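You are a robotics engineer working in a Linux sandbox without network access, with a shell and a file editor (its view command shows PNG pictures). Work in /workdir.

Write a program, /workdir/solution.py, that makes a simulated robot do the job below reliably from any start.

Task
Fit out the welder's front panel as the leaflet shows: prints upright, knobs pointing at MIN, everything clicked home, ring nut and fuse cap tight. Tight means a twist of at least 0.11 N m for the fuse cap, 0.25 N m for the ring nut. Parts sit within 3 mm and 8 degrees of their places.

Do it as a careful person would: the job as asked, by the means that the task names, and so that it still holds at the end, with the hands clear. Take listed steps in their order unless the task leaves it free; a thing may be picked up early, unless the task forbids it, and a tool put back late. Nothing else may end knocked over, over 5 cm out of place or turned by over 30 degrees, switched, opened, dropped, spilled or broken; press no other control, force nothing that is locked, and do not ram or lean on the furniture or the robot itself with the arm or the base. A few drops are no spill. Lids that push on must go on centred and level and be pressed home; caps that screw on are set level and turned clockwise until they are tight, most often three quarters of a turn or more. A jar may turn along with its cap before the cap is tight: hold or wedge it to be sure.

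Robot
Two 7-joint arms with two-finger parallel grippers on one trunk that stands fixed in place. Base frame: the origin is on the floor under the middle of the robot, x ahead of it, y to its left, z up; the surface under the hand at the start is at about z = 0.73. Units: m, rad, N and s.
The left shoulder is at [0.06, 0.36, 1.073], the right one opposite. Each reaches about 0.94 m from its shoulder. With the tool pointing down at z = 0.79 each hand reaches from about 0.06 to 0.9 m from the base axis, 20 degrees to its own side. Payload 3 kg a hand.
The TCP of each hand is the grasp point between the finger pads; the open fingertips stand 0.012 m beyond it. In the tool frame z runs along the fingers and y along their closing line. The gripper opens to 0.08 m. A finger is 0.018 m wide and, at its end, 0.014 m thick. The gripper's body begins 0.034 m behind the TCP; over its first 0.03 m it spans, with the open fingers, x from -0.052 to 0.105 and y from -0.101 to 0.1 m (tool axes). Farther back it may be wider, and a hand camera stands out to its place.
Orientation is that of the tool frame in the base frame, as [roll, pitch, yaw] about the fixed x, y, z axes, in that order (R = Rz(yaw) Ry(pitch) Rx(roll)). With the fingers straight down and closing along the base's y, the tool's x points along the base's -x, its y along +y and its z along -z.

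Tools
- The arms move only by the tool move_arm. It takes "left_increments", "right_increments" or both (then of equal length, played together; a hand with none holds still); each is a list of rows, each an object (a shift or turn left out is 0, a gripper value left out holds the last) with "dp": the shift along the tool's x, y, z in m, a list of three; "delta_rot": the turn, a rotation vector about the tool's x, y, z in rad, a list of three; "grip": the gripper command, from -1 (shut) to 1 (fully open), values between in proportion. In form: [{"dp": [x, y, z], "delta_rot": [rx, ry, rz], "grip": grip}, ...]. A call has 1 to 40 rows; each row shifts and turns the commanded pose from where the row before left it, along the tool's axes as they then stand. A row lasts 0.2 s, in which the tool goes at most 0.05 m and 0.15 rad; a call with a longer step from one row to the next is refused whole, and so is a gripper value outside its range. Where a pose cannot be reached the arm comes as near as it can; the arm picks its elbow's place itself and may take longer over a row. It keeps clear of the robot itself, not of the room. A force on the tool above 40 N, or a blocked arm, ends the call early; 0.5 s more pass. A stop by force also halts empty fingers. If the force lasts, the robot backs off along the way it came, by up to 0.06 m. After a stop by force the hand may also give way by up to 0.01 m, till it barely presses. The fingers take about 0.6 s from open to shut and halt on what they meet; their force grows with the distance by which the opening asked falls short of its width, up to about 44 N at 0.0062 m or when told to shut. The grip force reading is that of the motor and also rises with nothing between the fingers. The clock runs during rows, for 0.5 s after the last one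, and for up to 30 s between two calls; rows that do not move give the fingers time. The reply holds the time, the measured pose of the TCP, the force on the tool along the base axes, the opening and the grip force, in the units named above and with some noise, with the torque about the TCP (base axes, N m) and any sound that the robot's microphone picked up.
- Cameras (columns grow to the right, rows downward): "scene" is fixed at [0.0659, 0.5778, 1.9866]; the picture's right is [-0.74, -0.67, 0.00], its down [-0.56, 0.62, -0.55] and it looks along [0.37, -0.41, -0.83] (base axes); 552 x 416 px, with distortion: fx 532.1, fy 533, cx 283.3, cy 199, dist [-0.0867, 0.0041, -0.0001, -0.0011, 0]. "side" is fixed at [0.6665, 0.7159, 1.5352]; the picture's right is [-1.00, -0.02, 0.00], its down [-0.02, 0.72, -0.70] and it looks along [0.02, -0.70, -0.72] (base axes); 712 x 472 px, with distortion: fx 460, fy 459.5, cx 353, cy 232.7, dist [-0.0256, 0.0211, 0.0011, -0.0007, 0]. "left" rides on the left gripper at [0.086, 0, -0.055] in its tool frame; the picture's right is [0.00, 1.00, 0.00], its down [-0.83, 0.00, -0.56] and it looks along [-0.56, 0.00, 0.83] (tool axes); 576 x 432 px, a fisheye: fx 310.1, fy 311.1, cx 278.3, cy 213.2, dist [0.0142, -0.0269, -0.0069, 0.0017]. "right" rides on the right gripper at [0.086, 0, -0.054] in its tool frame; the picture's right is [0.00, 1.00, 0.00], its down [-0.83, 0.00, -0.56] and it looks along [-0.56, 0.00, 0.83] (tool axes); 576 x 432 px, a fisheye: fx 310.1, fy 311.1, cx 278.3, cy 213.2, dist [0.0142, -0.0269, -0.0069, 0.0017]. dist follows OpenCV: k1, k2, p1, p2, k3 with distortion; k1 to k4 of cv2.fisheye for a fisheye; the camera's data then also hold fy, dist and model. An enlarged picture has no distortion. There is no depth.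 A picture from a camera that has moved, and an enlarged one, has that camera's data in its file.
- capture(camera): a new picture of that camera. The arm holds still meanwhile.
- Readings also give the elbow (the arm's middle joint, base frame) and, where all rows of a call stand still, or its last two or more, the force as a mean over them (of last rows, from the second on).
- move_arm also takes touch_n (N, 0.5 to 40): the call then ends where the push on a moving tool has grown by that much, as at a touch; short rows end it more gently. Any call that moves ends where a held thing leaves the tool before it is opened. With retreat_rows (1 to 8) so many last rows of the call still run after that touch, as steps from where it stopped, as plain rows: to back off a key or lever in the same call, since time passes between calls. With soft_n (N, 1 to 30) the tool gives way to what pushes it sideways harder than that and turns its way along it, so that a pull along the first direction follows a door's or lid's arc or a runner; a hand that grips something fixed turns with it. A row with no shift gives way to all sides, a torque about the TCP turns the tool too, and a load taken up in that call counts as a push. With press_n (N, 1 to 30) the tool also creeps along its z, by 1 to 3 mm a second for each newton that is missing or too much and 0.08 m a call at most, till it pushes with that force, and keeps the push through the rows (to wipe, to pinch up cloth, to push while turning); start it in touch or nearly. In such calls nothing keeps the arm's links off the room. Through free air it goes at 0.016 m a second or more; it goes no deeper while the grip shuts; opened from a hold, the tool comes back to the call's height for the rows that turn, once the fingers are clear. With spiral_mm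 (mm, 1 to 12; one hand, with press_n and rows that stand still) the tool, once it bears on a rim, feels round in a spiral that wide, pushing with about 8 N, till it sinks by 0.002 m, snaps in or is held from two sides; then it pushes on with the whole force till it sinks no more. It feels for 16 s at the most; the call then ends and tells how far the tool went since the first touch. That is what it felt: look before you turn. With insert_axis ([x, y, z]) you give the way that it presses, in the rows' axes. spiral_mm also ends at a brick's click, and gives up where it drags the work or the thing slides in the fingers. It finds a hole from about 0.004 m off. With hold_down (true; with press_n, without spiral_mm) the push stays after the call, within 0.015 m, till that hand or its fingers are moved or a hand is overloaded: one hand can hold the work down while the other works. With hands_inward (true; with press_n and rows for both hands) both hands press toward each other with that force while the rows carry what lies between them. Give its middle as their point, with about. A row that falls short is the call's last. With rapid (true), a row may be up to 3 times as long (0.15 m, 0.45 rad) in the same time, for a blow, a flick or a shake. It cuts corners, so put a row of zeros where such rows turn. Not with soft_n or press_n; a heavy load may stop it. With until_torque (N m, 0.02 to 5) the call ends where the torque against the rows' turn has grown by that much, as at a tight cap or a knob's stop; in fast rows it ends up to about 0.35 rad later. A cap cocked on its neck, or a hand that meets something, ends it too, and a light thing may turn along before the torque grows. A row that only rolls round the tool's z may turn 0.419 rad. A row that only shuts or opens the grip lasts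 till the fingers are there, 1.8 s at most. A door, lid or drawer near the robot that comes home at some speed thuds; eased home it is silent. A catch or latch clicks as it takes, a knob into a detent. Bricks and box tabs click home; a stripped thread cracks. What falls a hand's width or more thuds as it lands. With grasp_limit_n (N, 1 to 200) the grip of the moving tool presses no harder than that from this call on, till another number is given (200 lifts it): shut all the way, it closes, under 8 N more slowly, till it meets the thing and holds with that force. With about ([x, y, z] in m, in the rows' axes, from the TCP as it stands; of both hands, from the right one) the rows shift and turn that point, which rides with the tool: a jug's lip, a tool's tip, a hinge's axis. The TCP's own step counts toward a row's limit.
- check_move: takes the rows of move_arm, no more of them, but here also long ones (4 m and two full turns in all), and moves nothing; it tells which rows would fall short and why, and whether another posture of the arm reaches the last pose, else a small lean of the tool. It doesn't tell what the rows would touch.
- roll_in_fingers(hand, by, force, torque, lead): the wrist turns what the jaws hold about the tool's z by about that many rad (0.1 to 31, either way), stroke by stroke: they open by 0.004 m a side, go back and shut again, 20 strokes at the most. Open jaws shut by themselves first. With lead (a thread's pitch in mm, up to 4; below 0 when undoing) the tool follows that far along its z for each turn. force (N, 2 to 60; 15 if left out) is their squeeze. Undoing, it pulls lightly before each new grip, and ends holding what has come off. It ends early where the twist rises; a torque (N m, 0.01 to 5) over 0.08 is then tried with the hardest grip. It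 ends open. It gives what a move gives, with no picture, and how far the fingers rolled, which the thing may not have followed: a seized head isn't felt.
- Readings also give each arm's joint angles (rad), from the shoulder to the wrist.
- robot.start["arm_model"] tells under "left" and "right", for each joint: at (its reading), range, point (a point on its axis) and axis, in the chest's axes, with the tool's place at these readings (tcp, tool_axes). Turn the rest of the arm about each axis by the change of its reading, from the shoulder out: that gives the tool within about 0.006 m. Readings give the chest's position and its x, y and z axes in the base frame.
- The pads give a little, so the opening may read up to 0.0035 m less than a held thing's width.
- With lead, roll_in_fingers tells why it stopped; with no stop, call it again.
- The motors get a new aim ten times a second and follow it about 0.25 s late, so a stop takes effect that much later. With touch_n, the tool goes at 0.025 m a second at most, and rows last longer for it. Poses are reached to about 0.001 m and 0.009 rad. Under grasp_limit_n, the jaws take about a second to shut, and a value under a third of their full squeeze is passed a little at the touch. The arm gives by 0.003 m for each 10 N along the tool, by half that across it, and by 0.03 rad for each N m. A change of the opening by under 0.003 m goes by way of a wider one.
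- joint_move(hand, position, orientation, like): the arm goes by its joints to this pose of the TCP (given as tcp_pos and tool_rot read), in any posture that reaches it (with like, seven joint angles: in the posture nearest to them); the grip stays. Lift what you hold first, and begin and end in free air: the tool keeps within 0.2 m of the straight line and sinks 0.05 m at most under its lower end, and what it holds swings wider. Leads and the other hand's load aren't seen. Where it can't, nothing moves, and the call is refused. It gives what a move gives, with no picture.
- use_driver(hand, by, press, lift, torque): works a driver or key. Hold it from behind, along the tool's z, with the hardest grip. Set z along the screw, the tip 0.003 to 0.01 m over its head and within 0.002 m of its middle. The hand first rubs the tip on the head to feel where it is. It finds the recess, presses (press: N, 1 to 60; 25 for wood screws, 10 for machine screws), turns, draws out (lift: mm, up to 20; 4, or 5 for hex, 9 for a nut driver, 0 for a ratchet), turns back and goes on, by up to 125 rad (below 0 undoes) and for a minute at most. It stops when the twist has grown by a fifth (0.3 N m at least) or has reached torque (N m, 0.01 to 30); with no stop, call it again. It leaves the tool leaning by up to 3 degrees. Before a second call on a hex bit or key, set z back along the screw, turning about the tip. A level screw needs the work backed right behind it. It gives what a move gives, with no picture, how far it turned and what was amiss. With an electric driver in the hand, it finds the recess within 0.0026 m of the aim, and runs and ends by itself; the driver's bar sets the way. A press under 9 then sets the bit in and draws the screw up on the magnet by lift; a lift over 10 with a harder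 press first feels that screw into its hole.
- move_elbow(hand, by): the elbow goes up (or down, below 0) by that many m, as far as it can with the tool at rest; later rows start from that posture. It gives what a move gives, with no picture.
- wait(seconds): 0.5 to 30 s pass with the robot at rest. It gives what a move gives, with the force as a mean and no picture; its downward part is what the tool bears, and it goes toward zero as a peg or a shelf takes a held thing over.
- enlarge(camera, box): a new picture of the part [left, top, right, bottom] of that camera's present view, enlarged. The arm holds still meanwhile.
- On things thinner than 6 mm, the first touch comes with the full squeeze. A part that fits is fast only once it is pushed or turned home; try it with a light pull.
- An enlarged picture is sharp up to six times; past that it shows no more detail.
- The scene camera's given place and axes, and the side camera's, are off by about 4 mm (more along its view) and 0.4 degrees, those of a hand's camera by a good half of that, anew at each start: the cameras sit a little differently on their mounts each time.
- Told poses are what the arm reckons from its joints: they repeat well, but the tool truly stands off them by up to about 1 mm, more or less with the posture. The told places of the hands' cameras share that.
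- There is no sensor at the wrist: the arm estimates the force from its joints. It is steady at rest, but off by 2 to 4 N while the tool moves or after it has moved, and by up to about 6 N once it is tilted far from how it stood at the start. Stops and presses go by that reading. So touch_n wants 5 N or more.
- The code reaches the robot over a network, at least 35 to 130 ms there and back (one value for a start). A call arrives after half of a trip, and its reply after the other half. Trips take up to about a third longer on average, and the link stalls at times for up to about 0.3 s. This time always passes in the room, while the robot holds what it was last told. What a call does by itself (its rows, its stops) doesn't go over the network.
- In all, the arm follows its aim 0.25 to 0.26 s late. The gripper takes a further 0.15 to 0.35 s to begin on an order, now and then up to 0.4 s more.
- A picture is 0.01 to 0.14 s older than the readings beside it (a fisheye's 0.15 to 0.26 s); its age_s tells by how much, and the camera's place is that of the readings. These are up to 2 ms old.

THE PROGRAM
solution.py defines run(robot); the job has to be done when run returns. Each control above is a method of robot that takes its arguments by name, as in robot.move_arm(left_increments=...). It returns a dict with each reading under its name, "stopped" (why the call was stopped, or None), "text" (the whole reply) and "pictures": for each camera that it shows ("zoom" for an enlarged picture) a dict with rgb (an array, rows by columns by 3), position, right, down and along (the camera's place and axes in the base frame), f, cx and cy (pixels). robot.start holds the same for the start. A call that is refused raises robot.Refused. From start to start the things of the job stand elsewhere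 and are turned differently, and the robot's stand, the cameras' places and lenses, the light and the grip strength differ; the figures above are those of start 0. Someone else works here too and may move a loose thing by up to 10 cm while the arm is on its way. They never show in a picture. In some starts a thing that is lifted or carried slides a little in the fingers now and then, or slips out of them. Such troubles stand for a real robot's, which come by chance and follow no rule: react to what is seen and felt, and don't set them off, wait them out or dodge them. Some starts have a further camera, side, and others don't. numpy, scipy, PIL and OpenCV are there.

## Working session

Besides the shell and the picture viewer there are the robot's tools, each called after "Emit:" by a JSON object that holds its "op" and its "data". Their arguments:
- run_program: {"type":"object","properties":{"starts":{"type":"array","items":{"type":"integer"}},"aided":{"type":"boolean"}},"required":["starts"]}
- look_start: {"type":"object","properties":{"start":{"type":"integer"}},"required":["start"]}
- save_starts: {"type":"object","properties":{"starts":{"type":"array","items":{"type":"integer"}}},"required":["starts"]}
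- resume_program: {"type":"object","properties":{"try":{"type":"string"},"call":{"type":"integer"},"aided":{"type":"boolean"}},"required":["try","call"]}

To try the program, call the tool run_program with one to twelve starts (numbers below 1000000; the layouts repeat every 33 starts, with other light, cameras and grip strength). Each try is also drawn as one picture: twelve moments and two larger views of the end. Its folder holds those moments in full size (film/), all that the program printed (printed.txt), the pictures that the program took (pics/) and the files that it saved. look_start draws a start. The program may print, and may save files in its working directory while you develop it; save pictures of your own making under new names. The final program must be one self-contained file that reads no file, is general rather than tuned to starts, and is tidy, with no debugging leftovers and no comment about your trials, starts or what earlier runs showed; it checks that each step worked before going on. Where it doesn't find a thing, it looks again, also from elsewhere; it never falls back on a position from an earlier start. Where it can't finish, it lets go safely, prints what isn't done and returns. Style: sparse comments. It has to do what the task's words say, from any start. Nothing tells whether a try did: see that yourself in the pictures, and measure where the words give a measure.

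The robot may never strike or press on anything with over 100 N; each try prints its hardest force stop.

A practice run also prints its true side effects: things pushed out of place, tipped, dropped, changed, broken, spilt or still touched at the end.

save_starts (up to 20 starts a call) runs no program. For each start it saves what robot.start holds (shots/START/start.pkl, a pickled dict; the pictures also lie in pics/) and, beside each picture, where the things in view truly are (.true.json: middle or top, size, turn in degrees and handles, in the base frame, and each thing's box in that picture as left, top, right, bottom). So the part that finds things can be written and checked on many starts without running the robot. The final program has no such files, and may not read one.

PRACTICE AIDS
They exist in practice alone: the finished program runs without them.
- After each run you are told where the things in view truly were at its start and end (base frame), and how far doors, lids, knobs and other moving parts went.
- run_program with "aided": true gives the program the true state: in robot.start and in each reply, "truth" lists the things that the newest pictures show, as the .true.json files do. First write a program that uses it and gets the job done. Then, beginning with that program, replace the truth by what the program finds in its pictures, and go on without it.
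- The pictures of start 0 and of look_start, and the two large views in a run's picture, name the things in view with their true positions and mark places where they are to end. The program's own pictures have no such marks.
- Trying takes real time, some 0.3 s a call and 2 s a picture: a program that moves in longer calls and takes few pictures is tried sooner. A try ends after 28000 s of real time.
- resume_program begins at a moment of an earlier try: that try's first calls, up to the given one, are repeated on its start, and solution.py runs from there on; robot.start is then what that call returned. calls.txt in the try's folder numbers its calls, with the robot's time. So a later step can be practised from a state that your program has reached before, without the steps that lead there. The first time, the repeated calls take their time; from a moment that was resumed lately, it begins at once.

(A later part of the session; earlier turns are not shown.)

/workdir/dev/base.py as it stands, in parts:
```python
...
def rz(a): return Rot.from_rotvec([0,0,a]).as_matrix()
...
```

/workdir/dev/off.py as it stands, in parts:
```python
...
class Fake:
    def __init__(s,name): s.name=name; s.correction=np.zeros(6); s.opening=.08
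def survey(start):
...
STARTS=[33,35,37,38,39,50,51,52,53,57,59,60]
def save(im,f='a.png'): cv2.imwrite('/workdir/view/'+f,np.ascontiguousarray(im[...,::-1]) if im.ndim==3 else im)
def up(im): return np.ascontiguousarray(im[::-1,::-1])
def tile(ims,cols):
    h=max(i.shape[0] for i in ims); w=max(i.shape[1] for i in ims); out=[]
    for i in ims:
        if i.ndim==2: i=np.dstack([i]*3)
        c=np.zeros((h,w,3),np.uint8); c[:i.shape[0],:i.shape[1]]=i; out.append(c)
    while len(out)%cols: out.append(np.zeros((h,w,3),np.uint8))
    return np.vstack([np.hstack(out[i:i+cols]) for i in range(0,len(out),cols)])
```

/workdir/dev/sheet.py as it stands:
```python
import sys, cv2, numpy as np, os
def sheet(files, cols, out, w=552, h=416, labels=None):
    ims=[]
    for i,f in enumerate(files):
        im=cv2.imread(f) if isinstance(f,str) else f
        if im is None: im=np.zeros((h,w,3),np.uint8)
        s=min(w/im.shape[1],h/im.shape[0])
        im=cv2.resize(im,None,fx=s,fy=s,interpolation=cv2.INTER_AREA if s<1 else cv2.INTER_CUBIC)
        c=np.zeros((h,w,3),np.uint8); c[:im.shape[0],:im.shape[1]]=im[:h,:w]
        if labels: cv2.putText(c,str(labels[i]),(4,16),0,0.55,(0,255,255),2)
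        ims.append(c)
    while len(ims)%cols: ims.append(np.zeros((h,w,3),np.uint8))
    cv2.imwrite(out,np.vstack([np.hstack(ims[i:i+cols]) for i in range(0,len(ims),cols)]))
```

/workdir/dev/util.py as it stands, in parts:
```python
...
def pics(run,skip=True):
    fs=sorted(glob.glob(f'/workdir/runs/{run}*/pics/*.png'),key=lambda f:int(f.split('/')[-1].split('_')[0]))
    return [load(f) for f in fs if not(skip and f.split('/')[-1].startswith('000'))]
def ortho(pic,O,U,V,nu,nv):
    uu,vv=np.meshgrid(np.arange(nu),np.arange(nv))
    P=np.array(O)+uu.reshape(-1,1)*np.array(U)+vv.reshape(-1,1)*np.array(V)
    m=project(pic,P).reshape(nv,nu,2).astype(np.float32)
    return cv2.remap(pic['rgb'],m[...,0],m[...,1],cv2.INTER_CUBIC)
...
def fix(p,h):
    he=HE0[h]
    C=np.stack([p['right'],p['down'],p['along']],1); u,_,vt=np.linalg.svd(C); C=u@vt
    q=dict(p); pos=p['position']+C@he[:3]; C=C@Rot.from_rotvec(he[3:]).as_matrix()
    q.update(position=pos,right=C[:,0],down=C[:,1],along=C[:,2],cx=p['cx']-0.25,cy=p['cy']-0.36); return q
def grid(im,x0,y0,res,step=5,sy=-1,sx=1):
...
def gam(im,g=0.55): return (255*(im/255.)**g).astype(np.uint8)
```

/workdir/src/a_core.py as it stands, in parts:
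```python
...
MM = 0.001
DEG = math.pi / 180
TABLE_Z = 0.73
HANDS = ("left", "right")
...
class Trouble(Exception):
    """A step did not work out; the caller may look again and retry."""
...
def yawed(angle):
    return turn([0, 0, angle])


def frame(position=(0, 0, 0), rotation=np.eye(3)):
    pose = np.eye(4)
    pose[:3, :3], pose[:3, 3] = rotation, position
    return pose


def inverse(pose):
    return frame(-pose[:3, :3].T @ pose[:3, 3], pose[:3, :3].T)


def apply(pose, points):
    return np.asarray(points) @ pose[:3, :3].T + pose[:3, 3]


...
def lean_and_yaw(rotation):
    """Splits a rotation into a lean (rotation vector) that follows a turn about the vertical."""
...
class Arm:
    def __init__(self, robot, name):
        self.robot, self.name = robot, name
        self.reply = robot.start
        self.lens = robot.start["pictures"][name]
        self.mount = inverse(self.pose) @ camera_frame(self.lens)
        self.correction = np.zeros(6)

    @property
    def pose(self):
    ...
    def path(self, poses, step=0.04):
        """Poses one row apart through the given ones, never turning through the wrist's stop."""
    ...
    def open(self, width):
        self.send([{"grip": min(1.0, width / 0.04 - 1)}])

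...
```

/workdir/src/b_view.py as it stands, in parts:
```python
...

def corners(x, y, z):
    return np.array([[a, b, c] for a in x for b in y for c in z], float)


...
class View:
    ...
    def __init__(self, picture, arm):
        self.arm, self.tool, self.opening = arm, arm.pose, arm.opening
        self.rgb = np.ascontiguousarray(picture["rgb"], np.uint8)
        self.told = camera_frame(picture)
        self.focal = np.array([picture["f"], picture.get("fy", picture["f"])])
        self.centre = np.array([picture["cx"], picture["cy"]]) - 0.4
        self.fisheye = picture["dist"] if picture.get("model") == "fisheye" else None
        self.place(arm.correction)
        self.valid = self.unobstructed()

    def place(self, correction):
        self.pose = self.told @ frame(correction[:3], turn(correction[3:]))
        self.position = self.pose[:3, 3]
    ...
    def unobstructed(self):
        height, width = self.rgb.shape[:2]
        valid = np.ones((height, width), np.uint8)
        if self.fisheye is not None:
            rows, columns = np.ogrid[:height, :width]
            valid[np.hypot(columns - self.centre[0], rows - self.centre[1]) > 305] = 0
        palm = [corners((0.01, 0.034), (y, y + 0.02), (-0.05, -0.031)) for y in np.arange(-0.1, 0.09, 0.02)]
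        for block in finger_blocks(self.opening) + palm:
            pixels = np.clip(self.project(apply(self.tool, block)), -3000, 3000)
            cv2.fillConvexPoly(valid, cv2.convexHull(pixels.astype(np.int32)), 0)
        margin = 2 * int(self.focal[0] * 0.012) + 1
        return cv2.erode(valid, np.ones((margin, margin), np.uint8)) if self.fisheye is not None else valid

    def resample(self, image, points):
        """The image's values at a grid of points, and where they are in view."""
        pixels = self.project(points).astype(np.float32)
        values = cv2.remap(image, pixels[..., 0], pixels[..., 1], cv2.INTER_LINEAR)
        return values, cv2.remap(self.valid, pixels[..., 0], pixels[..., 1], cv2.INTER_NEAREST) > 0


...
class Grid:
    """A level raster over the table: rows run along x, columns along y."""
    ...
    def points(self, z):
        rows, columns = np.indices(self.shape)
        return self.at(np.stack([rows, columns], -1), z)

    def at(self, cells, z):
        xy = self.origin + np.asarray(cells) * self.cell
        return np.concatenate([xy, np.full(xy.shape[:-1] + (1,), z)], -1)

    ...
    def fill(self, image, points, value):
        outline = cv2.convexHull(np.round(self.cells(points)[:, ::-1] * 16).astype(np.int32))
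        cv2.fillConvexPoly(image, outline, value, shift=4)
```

View /workdir/view/a.png

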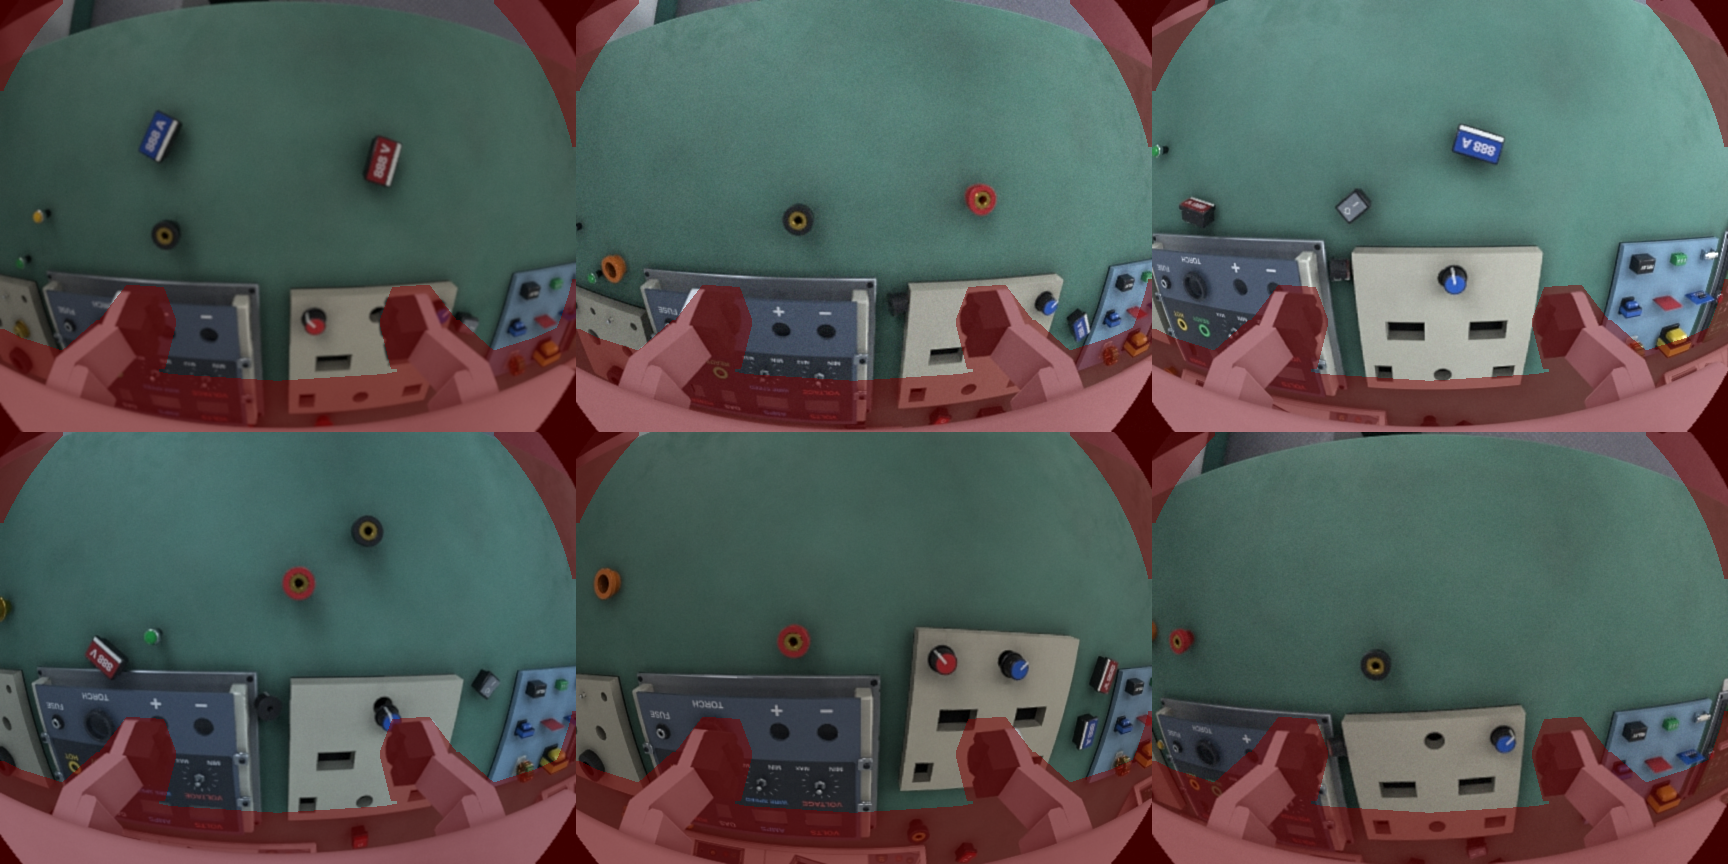

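```bash
cd /workdir; sed -i 's/corners((0.01, 0.034), (y, y + 0.02), (-0.05, -0.031))/corners((0.01, 0.028), (y, y + 0.02), (-0.05, -0.034))/' src/b_view.py
cat > /tmp/t.py <<'EOF'
exec(open('/workdir/dev/off.py').read())
def lab(c):
    l=np.log(c.astype(np.float32)+10); return np.stack([l.mean(-1),l[...,0]-l[...,1],l[...,2]-l[...,1]],-1)
spots={'volt meter':(0,-.0,.024,'red'),}
for s in STARTS:
    V,T=survey(s); out=f'{s}'
    for h in HANDS:
        rows={}
        for v in V:
            if v.arm.name!=h: continue
            F=lab(cv2.GaussianBlur(v.rgb,(0,0),1)); m=(v.valid>0)&(F[...,1]<-.15)&(F[...,1]>-.6)&(F[...,2]<.06)&(F[...,2]>-.3)
            ref=np.median(F[m],0); rows.setdefault('mat',[]).append(ref)
            def add(n,P):
                c,ok=v.resample(F,P[None])
                if ok.all() and np.linalg.norm(P[0,:2]-v.position[:2])<.25: rows.setdefault(n,[]).append(np.median(c[0],0)-ref)
            ring=np.array([[np.cos(a),np.sin(a),0] for a in np.arange(12)*.5236])
            for n,r,z in (('plus terminal',.013,.030),('minus terminal',.013,.030),('insulating bush',.016,.022),('ready lens',.003,.029),('overheat lens',.003,.029),('ring nut',.02,.022),('gas rocker',.007,.028)):
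                t=T.get(n)
                if t and not t['tilt']: add(n.split()[0][:5],np.r_[t['centre'][:2],t['foot_top_z'][0]+z]+ring*r)
            for n in ('control parts board','torch parts board'):
                if n in T: add('board',np.r_[T[n]['centre'][:2],.754]+ring*.015)
        print(s,h[0],' '.join(k+str(np.round(np.median(r,0),2)).replace(' ',',').replace('0.','.').replace(',,',',') for k,r in rows.items()))
EOF
python3 /tmp/t.py
```

```text
33 l mat[,4.39,-.34,-.07] gas[.2,.27,.13] minus[-.65,.28,.07] board[.56,.32,.,] plus[-.22,1.23,.12]
33 r mat[,4.35,-.34,-.09] insul[-.,,.85,-.5,] ready[-.06,-.63,-.5,] overh[,.15,.53,-1.09] board[.56,.32,.,] ring[-.54,.3,,.12]
35 l mat[,4.39,-.3,-.09] gas[.21,.28,.14] plus[-.2,,1.16,.08] board[,.53,.32,-.,] minus[-.71,.27,.07]
35 r mat[,4.21,-.38,-.07] insul[-.04,.84,-.5,] board[.52,.33,.,] ring[-.57,.3,,.13] ready[-.26,-.55,-.47] overh[,.11,.54,-1.01] minus[-.58,.25,.05]
37 l mat[,4.64,-.33,-.06] board[.57,.32,.01] plus[-.2,,1.,,.05] minus[-.67,.25,.05]
37 r mat[,4.53,-.34,-.06] ring[-.58,.3,,.12] board[.57,.33,.,] insul[-.09,.83,-.47] ready[-.2,-.49,-.43] overh[,.14,.51,-.85] minus[-.47,.28,.03]
38 l mat[,4.66,-.34,-.06] plus[-.18,1.,,.06] board[.51,.32,.01] gas[.11,.26,.13] minus[-.58,.25,.06]
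38 r mat[,4.45,-.31,-.08] insul[-.15,.81,-.46] overh[,.06,.47,-.75] board[.5,.33,.01] ring[-.53,.3,,.12] ready[-.22,-.43,-.38] gas[.28,.27,.14]
39 l mat[,4.41,-.39,-.03] gas[.16,.27,.13] board[,.56,.32,-.,] plus[-.29,1.17,.06] minus[-.62,.27,.04] ready[-.29,-.66,-.51]
39 r mat[,4.25,-.37,-.05] insul[-.01,.85,-.51] ring[-.6,,.3,,.12] board[.56,.32,.,] overh[,.2,,.54,-.95] plus[-.19,1.19,.06] ready[-.23,-.71,-.55]
50 l mat[,4.35,-.3,-.09] gas[.28,.28,.14] minus[-.61,.28,.09] board[,.57,.32,-.,] plus[-.23,1.25,.11]
50 r mat[,4.43,-.33,-.07] ready[-.1,-.62,-.53] ring[-.55,.3,,.13] board[,.5,,.33,-.,] insul[,.03,.85,-.49] plus[-.05,1.24,.13]
51 l mat[,4.57,-.29,-.09] board[.55,.32,.,] plus[-.15,.99,.04] minus[-.65,.26,.06]
51 r mat[,4.44,-.31,-.08] overh[,.14,.52,-.88] board[.56,.33,.,] ring[-.54,.3,,.13] insul[,.05,.84,-.5,] ready[-.18,-.6,-.5,] minus[-.51,.27,.09]
52 l mat[,4.49,-.3,-.09] gas[.33,.28,.14] board[.54,.33,.,] minus[-.69,.25,.07]
52 r mat[,4.37,-.4,-.03] insul[,.01,.75,-.36] ready[-.13,-.49,-.43] overh[,.22,.47,-.63] board[.63,.33,.,] ring[-.52,.3,,.13] plus[-.16,.86,.03] minus[-.5,,.23,.05]
53 l mat[,4.57,-.4,-.04] gas[.31,.28,.14] minus[-.45,.28,.,] board[.54,.34,.,] plus[-.23,.98,.03]
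53 r mat[,4.49,-.4,-.03] insul[-.29,.82,-.44] overh[,.05,.38,-.58] ring[-.62,.3,,.11] board[.57,.33,.01] ready[-.25,-.44,-.37] plus[-.2,,1.07,.06]
57 l mat[,4.5,-.37,-.04] plus[-.11,.96,.04] minus[-.52,.24,.03] board[.55,.33,.,] gas[.2,.27,.13] ready[-.29,-.58,-.46] overh[,.04,.5,-.89]
57 r mat[,4.52,-.33,-.08] ring[-.55,.29,.13] board[.64,.33,.,] insul[-.05,.85,-.5,] overh[,.07,.5,-.85] ready[-.28,-.65,-.53]
59 l mat[,4.62,-.34,-.12] board[.55,.32,.,] gas[.3,.27,.13] plus[-.25,1.19,.08] minus[-.66,.27,.06]
59 r mat[,4.46,-.28,-.09] ready[-.11,-.52,-.45] ring[-.62,.3,,.12] overh[,.13,.53,-.98] board[,.49,.33,-.,]
60 l mat[,4.34,-.34,-.06] gas[.24,.26,.13] plus[-.13,1.17,.09] board[.54,.32,.,] minus[-.52,.26,.05] ready[-.22,-.7,-.53]
60 r mat[,4.35,-.4,-.02] overh[,.19,.43,-.51] board[.54,.32,.,] ring[-.54,.28,.12] ready[-.13,-.54,-.46]
```

```bash
cd /workdir
cat > /tmp/t.py <<'EOF'
exec(open('/workdir/dev/off.py').read())
def lab(c):
    l=np.log(c.astype(np.float32)+10); return np.stack([l.mean(-1),l[...,0]-l[...,1],l[...,2]-l[...,1]],-1)
G=Grid((.25,1.15),(-.85,.75),.002); ims=[]
for s in (33,38,52,59):
    V,T=survey(s); P=G.points(.73); best=np.zeros(G.shape); acc=np.zeros(G.shape+(3,)); W=np.zeros(G.shape)
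    for v in V:
        F=lab(cv2.GaussianBlur(v.rgb,(0,0),1)); m=(v.valid>0)&(F[...,1]<-.15)&(F[...,1]>-.6)&(F[...,2]<.06)&(F[...,2]>-.3)
        ref=np.median(F[m],0); F-=ref
        f,ok=v.resample(F,P); mat=np.exp(-(f[...,1]**2+f[...,2]**2)/.14**2)*ok
        best=np.maximum(best,mat)
        c,ok=v.resample(v.rgb,P); w=ok/(np.linalg.norm(P[...,:2]-v.position[:2],axis=-1)+.05)**8; acc+=c*w[...,None]*np.exp(4.6-ref[0]); W+=w
    ims+=[up(np.clip(acc/(W[...,None]+1e-9),0,255).astype(np.uint8)),up((best*255).astype(np.uint8))]
save(tile(ims,2))
EOF
rm view/a.png; python3 /tmp/t.py
```

```text
(no output)
```

View /workdir/view/a.png

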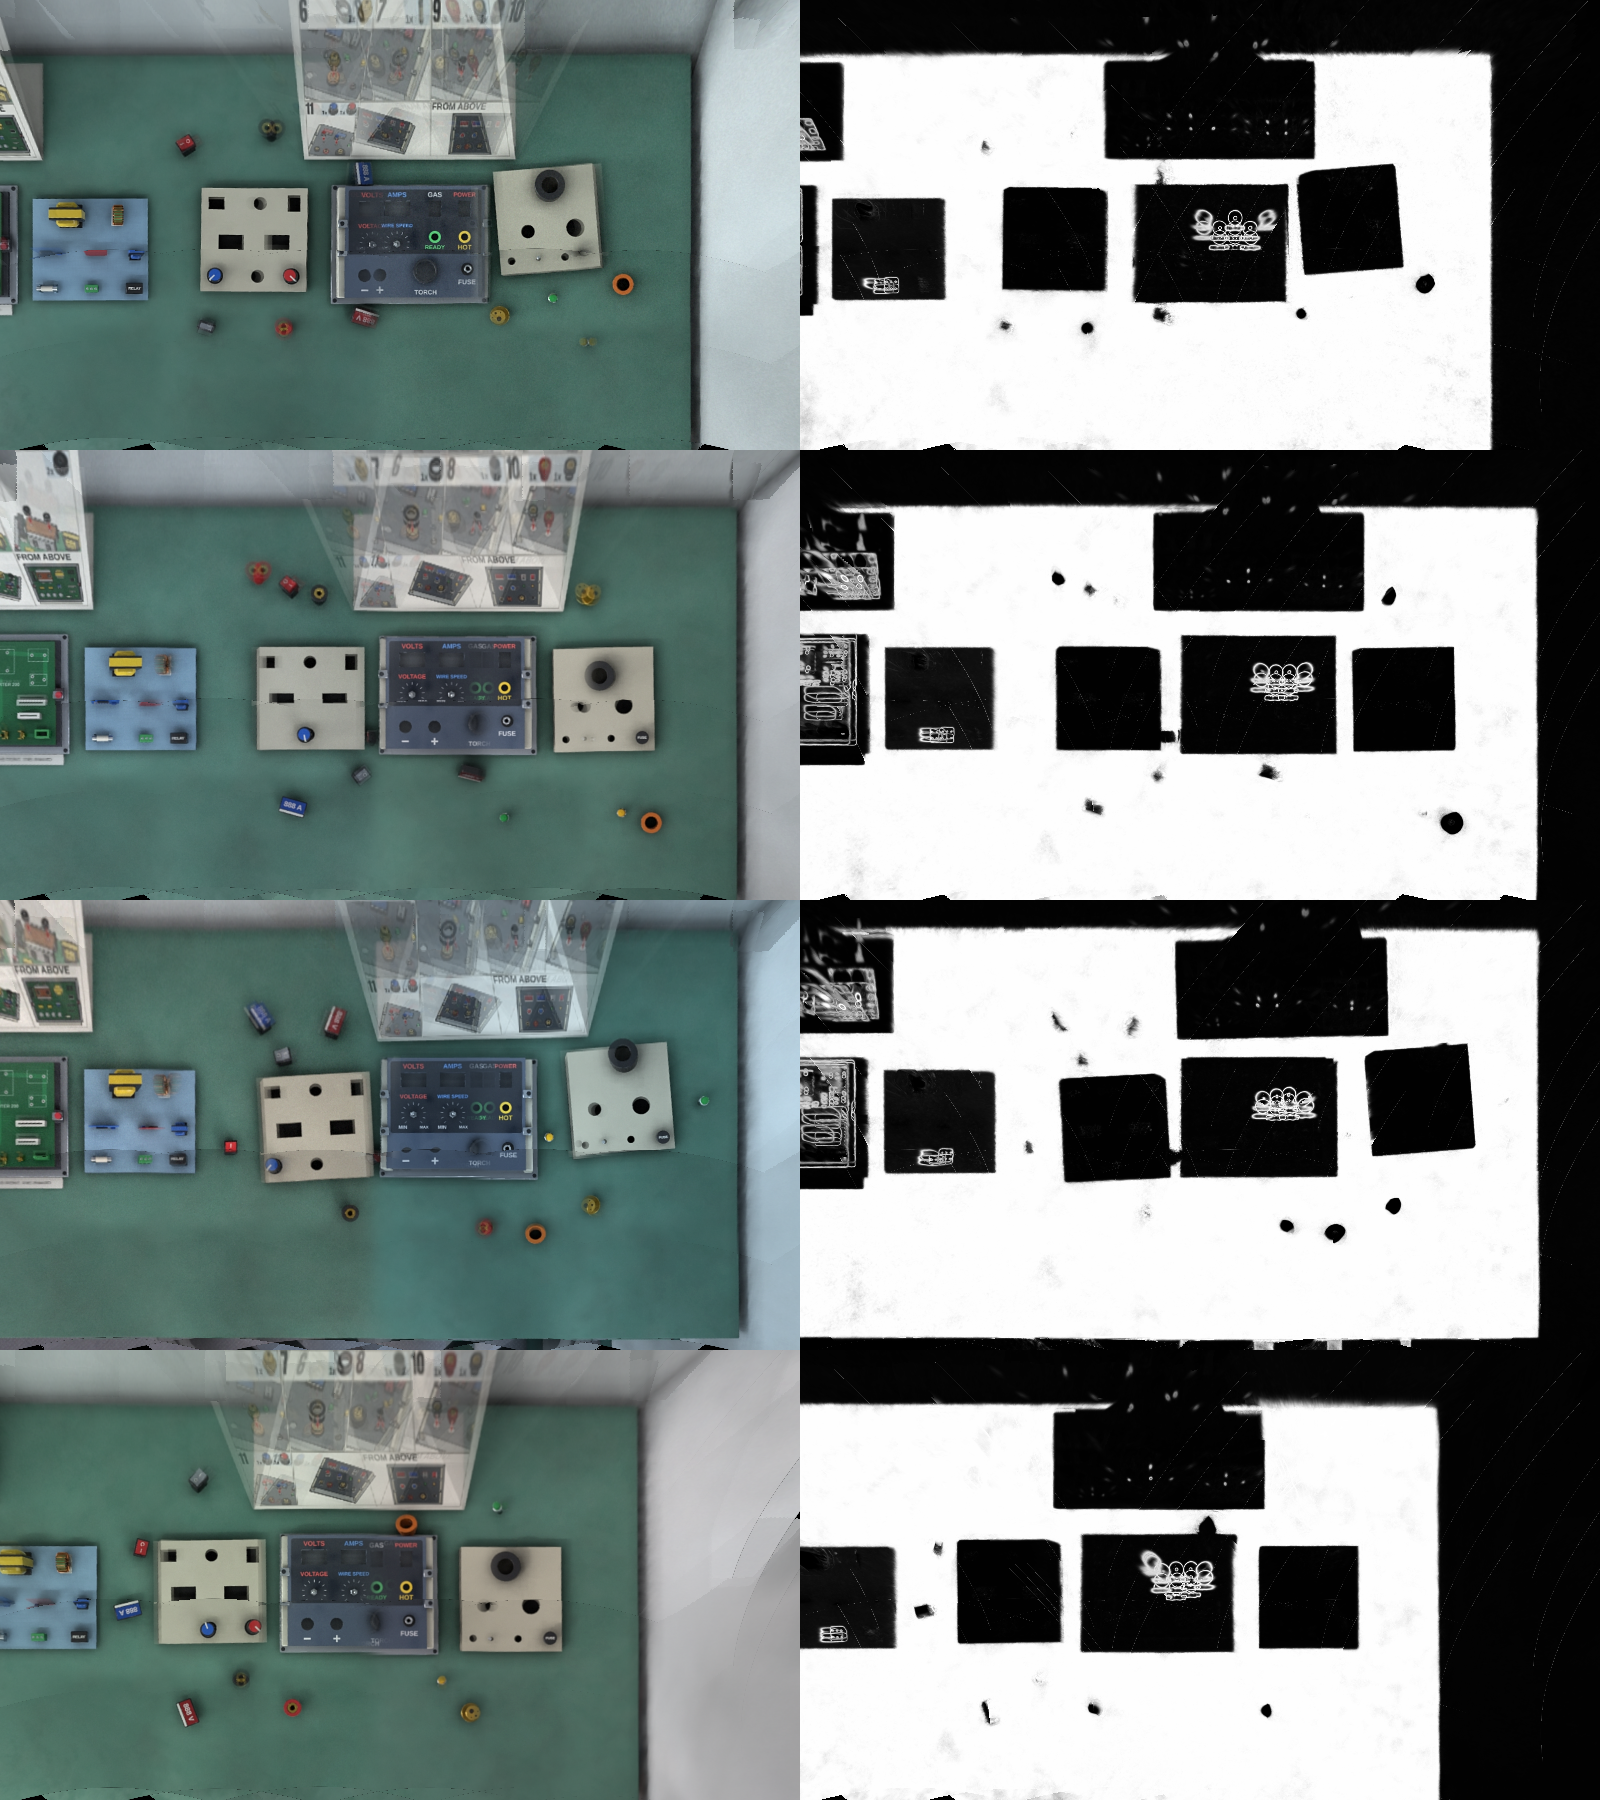

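```bash
cd /workdir; python3 - <<'EOF'
s=open('src/b_view.py').read()
s=s.replace("""        self.valid = self.unobstructed()

""","""        self.valid = self.unobstructed()
        self.tones = self.balanced()

""")
s=s.replace('''    def resample(self''','''    def balanced(self):
        """Brightness and two hues (log scale), relative to the bench mat."""
        logs = np.log(cv2.GaussianBlur(self.rgb.astype(np.float32), (0, 0), 0.7) + 10)
        tones = np.dstack([logs.mean(2), logs[..., 0] - logs[..., 1], logs[..., 2] - logs[..., 1]])
        sample = tones[::3, ::3][self.valid[::3, ::3] > 0]
        if self.fisheye is not None:
            mat = np.linalg.norm(sample[:, 1:] - MAT_HUES, axis=1) < 0.18
            if mat.mean() > 0.2:
                self.arm.mat_hues.append(np.median(sample[mat, 1:], 0))
        hues = np.median(self.arm.mat_hues or [MAT_HUES], 0)
        levels = [sample[np.linalg.norm(sample[:, 1:] - hues - tone[1:], axis=1) < 0.06, 0] - tone[0]
                  for tone in (MAT, BOARD, PANEL_FACE)]
        levels = np.concatenate(levels)
        level = np.median(levels if len(levels) > 0.03 * len(sample) else sample[:, 0])
        return tones - np.float32([level, *hues])

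    def resample(self''')
s=s.replace('''def corners(x''','''MAT_HUES = np.array([-0.34, -0.07])
MAT, BOARD, PANEL_FACE = np.array([[0, 0, 0], [0.55, 0.32, 0], [-0.1, 0.18, 0.33]])


def likeness(tones, tone, spread):
    return np.exp(-((tones[..., 1] - tone[1]) ** 2 + (tones[..., 2] - tone[2]) ** 2) / spread ** 2)


def corners(x''',1)
open('src/b_view.py','w').write(s)
s=open('src/a_core.py').read()
s=s.replace("        self.correction = np.zeros(6)\n","        self.correction = np.zeros(6)\n        self.mat_hues = []\n")
open('src/a_core.py','w').write(s)
s=open('dev/off.py').read()
s=s.replace("s.opening=.08","s.opening=.08; s.mat_hues=[]")
open('dev/off.py','w').write(s)
EOF
cat > src/c_bench.py <<'EOF'


# ---------------------------------------------------------------- the panel and the bench

PANEL_Z, BOARD_Z = TABLE_Z + 0.041, TABLE_Z + 0.024
# The panel's prints in its own frame (x right, y up, mm): middle of the ink, width, height.
PRINTS = np.array([
    (-87.86, 90.12, 38, 9), (-17.83, 90.11, 33, 9), (47.92, 89.82, 25, 9), (99.37, 90.21, 39, 8),
    (-87.47, 36.03, 49, 8), (-18.48, 36.14, 56, 7), (48, 16, 22, 22), (100, 16, 22, 22),
    (46.58, -1.87, 37, 8), (99.26, -1.71, 26, 9), (104.15, -77.92, 30, 9), (32.03, -95.68, 39, 8),
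    (-48, -92, 13, 13), (-100, -92, 13, 4), (-107.23, -18.73, 15, 7), (-37.29, -18.76, 15, 7),
    (-69.69, -18.75, 16, 6), (0.47, -18.76, 16, 6)])
BENCH = Grid((0.2, 1.2), (-0.9, 0.8), 2 * MM)


def disc_kernel(diameter, cell=BENCH.cell):
    size = int(round(diameter / cell)) | 1
    return cv2.getStructuringElement(cv2.MORPH_ELLIPSE, (size, size))


def opened(mask, diameter):
    return cv2.morphologyEx(mask.astype(np.uint8), cv2.MORPH_OPEN, disc_kernel(diameter)) > 0


def grown(mask, margin):
    return cv2.dilate(mask.astype(np.uint8), disc_kernel(2 * margin)) > 0


def ink(view, points, cell):
    """Bright thin strokes as they lie on a plane."""
    grey, seen = view.resample(view.rgb.max(2).astype(np.float32), points)
    size = int(6 * MM / cell) | 1
    return cv2.morphologyEx(grey, cv2.MORPH_TOPHAT, np.ones((size, size), np.uint8)), seen


def print_pattern(points):
    """Where the panel has ink, at points in its frame."""
    pattern = np.zeros(points.shape[:-1], np.float32)
    for x, y, width, height in PRINTS * MM:
        dx, dy = np.abs(points[..., 0] - x), np.abs(points[..., 1] - y)
        ring = width == height > 20 * MM
        pattern[np.abs(np.hypot(dx, dy) - 9 * MM) < 2 * MM if ring else (dx < width / 2) & (dy < height / 2)] = 1
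    return pattern


def blend(views, grid, z, measure):
    """The mean of measure(view, points) over the views, the steeper ones counting more."""
    points = grid.points(z)
    total, weights = np.zeros(grid.shape), np.full(grid.shape, 1e-9)
    for view in views:
        values, seen = measure(view, points)
        rays = view.position - points
        weight = seen * (rays[..., 2] / np.linalg.norm(rays, axis=-1)) ** 6
        total += weight * values
        weights += weight
    return (total / weights).astype(np.float32)


def like(tone, spread):
    def measure(view, points):
        tones, seen = view.resample(view.tones, points)
        return likeness(tones, tone, spread), seen
    return measure


def find_panel(views):
    """The panel's pose from its pattern of prints, or None."""
    face = cv2.blur(blend(views, BENCH, PANEL_Z, like(PANEL_FACE, 0.2)), (9, 9))
    strokes = blend(views, BENCH, PANEL_Z, lambda view, points: ink(view, points, BENCH.cell))
    strokes = cv2.GaussianBlur(np.sqrt(strokes) * np.minimum(face * 4, 1), (0, 0), 1)
    window = Grid((-0.17, 0.17), (-0.17, 0.17), BENCH.cell)
    best = (0.3, None)
    for yaw in np.arange(-180, 180, 2) * DEG:
        local = window.points(0) @ yawed(yaw)
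        inside = (np.abs(local[..., 0]) < 0.13) & (np.abs(local[..., 1]) < 0.103)
        pattern = cv2.GaussianBlur(print_pattern(local), (0, 0), 1)
        pattern = (pattern - pattern[inside].mean()) * inside
        scores = cv2.matchTemplate(strokes, pattern, cv2.TM_CCORR) / np.abs(pattern).sum()
        _, score, _, (column, row) = cv2.minMaxLoc(scores)
        if score > best[0]:
            best = score, frame(BENCH.at((row, column), PANEL_Z) - [*window.origin, 0], yawed(yaw))
    print(best[0])
    return best[1]


def mat_seen(views):
    """Cells of the bench where some view shows bare mat."""
    points = BENCH.points(TABLE_Z)
    best = np.zeros(BENCH.shape, np.float32)
    for view in views:
        values, seen = like(MAT, 0.14)(view, points)
        best = np.maximum(best, values * seen)
    return opened(best > 0.5, 10 * MM)


def mat_extent(mat):
    """The far, right and left limits of the mat; there may be walls beyond them."""
    broad = opened(mat, 40 * MM)
    rows, columns = np.nonzero(broad.sum(1) > 40)[0], np.nonzero(broad.sum(0) > 40)[0]
    if not len(rows) or not len(columns):
        raise Trouble("the bench is not in view")
    far, left, _ = BENCH.at((rows[-1], columns[-1]), 0)
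    return far, BENCH.at((0, columns[0]), 0)[1], left


class Bench:
    """Heights of everything but the loose parts."""

    def __init__(self, views, panel):
        points = BENCH.points(TABLE_Z)
        mat = mat_seen(views)
        self.far, self.right, self.left = mat_extent(mat)
        local = np.abs(apply(inverse(panel), points)[..., :2]) / MM
        self.jig = (local < (158, 118)).all(-1)
        self.panel = (local < (135, 105)).all(-1)
        self.boards = self.find_boards(views)
        self.floor = np.full(BENCH.shape, TABLE_Z, np.float32)
        self.floor[self.jig] = TABLE_Z + 7 * MM
        self.floor[(local < (145, 103)).all(-1)] = PANEL_Z - 5 * MM
        self.floor[self.panel] = PANEL_Z
        self.floor[self.boards] = BOARD_Z
        for x, y, radius, height in PANEL_FITTINGS:
            BENCH.fill(self.floor, apply(panel, (disc(2 * radius, 0) + (x, y, 0)) * MM), PANEL_Z + height * MM)

        covered = ~mat & ~grown(self.jig | self.boards, 14 * MM)
        self.foreign = opened(ndimage.binary_fill_holes(covered), 70 * MM)
        self.foreign = grown(self.foreign, 16 * MM) & covered
        behind = self.foreign & (points[..., 0] > panel[0, 3] + 0.125)
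        self.floor[self.foreign] = TABLE_Z + 50 * MM
        # A tent card rises steeply from its front edge.
        rise = np.cumsum(behind, 0) * BENCH.cell * 3.0
        self.floor[behind] = TABLE_Z + np.clip(rise, 0.01, 0.275)[behind]
        self.floor[(points[..., 0] > self.far + 0.01) | (points[..., 1] < self.right - 0.005)] = 2.0

    def find_boards(self, views):
        beige = blend(views, BENCH, BOARD_Z, like(BOARD, 0.07)) > 0.4
        labels, count = ndimage.label(opened(ndimage.binary_fill_holes(beige & ~self.jig), 24 * MM))
        boards = np.zeros(BENCH.shape, np.uint8)
        for label in range(1, count + 1):
            cells = np.argwhere(labels == label)
            box = cv2.minAreaRect(cells.astype(np.float32))
            if len(cells) * BENCH.cell ** 2 > 0.025 and max(box[1]) * BENCH.cell < 0.26:
                BENCH.fill(boards, BENCH.at(cv2.boxPoints(box), 0), 1)
        return boards > 0


def disc(diameter, z, count=20):
    angles = np.arange(count) * 2 * math.pi / count
    return np.column_stack([np.cos(angles) * diameter / 2, np.sin(angles) * diameter / 2, np.full(count, z)])


# What stands up from the panel: x, y, radius, height (mm).
PANEL_FITTINGS = [(32, -60, 20, 10), (104, -56, 11, 8), (-88, 4, 6, 14), (-18, 4, 6, 14),
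                  (-141, 41, 10, 6), (141, 41, 10, 6), (-141, -26, 10, 6), (141, -26, 10, 6)]
EOF
cat > /tmp/t.py <<'EOF'
exec(open('/workdir/dev/off.py').read())
import time
ims=[];out={}
for s in STARTS:
    V,T=survey(s); t0=time.time(); P=find_panel(V); t1=time.time(); B=Bench(V,P); out[s]=(P,B)
    print(s,P[:3,3],round(lean_and_yaw(P[:3,:3])[1]/DEG,1),np.round([B.far,B.right,B.left,t1-t0,time.time()-t1],3))
    h=np.sqrt(np.clip((B.floor-.73)/.3,0,1))*255
    ims.append(cv2.resize(up(cv2.applyColorMap(h.astype(np.uint8),cv2.COLORMAP_JET)[...,::-1]),None,fx=.6,fy=.6))
save(tile(ims,3)); pickle.dump(out,open('/tmp/bench.pkl','wb'))
EOF
rm view/a.png; python3 /tmp/t.py
```

```text
1.0567516088485718
33 [ 0.66  -0.07   0.771] -90.0 [ 1.044 -0.634  0.798  5.385  2.814]
0.8337734341621399
35 [ 0.708 -0.07   0.771] -90.0 [ 1.1   -0.63   0.798  5.16   3.107]
0.8409212827682495
37 [ 0.706 -0.022  0.771] -90.0 [ 1.088 -0.582  0.798  5.405  2.894]
1.0708125829696655
38 [ 0.656 -0.168  0.771] -90.0 [ 1.038 -0.724  0.798  4.055  2.273]
0.9491773843765259
39 [ 0.66  -0.066  0.771] -90.0 [ 1.048 -0.636  0.798  4.787  2.817]
1.2025386095046997
50 [ 0.66  -0.02   0.771] -90.0 [ 1.05  -0.584  0.798  3.911  2.284]
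0.8745081424713135
51 [ 0.708 -0.068  0.771] -90.0 [ 1.086 -0.63   0.798  3.773  2.437]
1.0711861848831177
52 [ 0.71  -0.168  0.771] -90.0 [ 1.092 -0.728  0.798  3.829  2.361]
0.8955368995666504
53 [ 0.712 -0.116  0.771] -90.0 [ 1.1   -0.674  0.798  3.821  2.341]
0.7657306790351868
57 [ 0.708 -0.018  0.771] -90.0 [ 1.098 -0.582  0.798  4.835  2.632]
1.006818413734436
59 [0.66  0.032 0.771] -90.0 [ 1.042 -0.53   0.798  3.883  2.415]
0.9883254170417786
60 [ 0.66  -0.072  0.771] -90.0 [ 1.044 -0.632  0.798  3.916  2.251]
```

View /workdir/view/a.png

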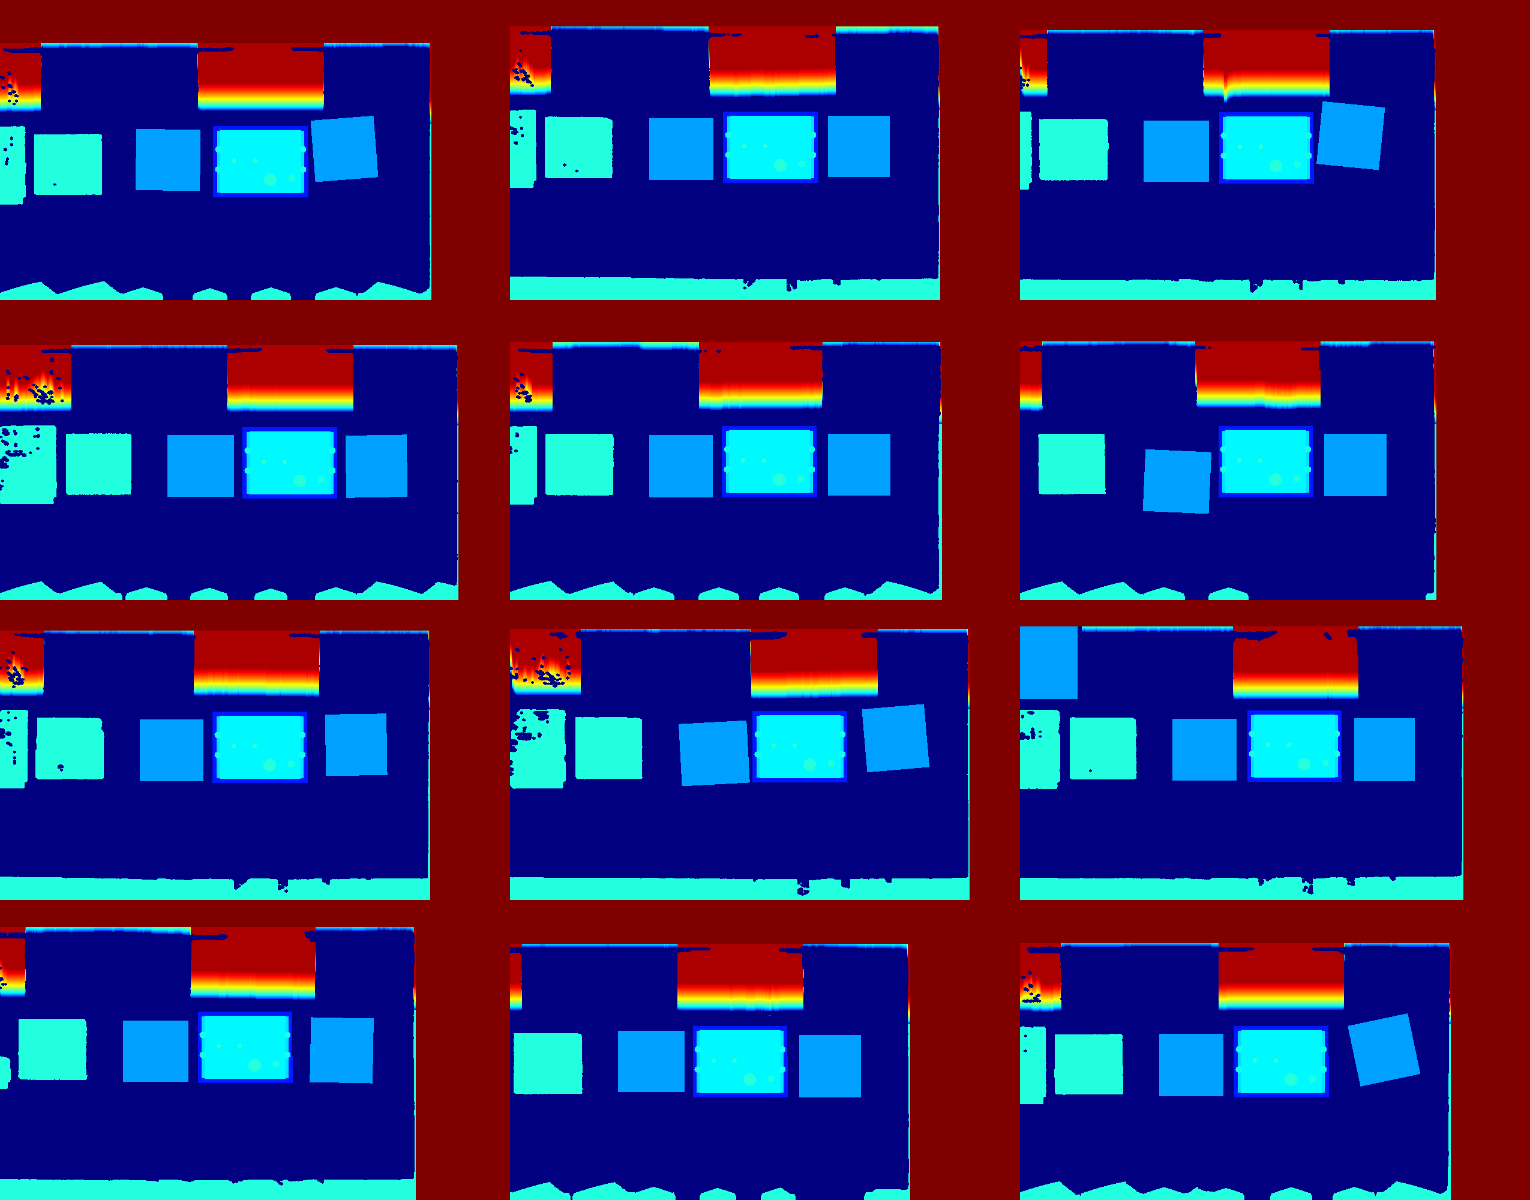

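```bash
cd /workdir; python3 - <<'EOF'
s=open('src/c_bench.py').read()
s=s.replace("    print(best[0])\n","")
s=s.replace("""        self.boards = self.find_boards(views)""","""        self.boards = self.find_boards(views, (local < (520, 260)).all(-1) & ~self.jig)""")
s=s.replace("def find_boards(self, views):","def find_boards(self, views, region):").replace("beige & ~self.jig","beige & region")
s=s.replace("""        self.foreign = opened(ndimage.binary_fill_holes(covered), 70 * MM)
        self.foreign = grown(self.foreign, 16 * MM) & covered
""","""        covered |= ~opened(~covered, 30 * MM) & ~grown(self.jig | self.boards, 60 * MM)
        self.foreign = ndimage.binary_opening(covered, np.ones((35, 35)))
""")
s=s.replace("if len(cells) * BENCH.cell ** 2 > 0.025 and max(box[1]) * BENCH.cell < 0.26:","if len(cells) * BENCH.cell ** 2 > 0.03 and max(box[1]) * BENCH.cell < 0.24:")
open('src/c_bench.py','w').write(s)
EOF
cat > /tmp/t.py <<'EOF'
import sys; sys.path.insert(0,'/workdir/dev')
from util import *
P=pics('007'); print(len(P))
names='meter rocker knob terminal lens bush conn nut fuse cap'.split()
ims=[gam(P[i*5+k]['rgb'],.7)[::-1,::-1,::-1].copy() for k in (0,2,4) for i in (1,2,3,4,6,9)]
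sheet(ims,6,'/workdir/view/a.png',300,300)
EOF
rm view/a.png; python3 /tmp/t.py
```

```text
50
```

View /workdir/view/a.png

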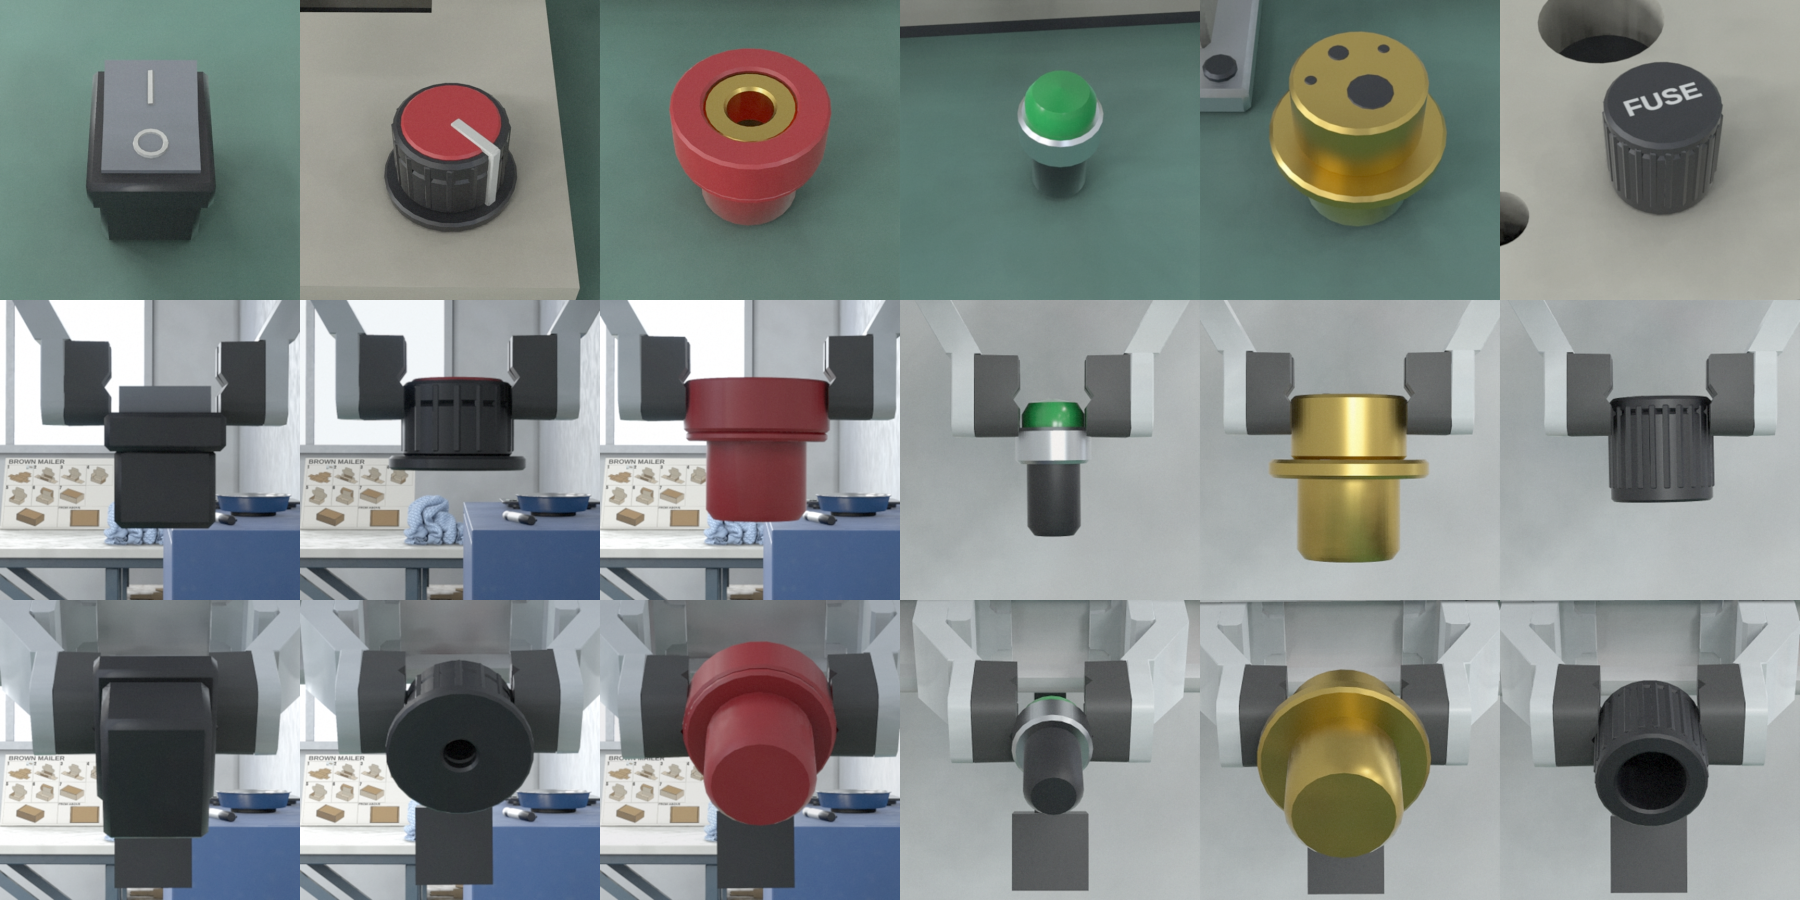

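```bash
cd /workdir; cat > /tmp/t.py <<'EOF'
import sys; sys.path.insert(0,'/workdir/dev')
from util import *
P=pics('007'); Q=[p for p in pics('010') if 'zoom' in p['file']]
L=[(P[5],'left',(.498,.334,.7585),-20),(P[10],'left',(.594,.161,.773),-1),(P[15],'left',(.492,.174,.76),43),(P[30],'right',(.521,-.253,.766),121),(P[45],'right',(.642,-.408,.777),-69),(Q[2],'left',(.726,.018,.778),-90.5)]
ims=[]
for p,h,c,y in L:
    R=rz(np.radians(y)); res=.0001; n=540
    U=R[:,0]*res; V=-R[:,1]*res
    im=ortho(fix(p,h),np.array(c)-U*n/2-V*n/2,U,V,n,n)
    ims.append(grid(gam(im,.7),-27,27,.1)[...,::-1])
sheet(ims,3,'/workdir/view/a.png',540,540)
EOF
rm view/a.png; python3 /tmp/t.py
```

```text
(no output)
```

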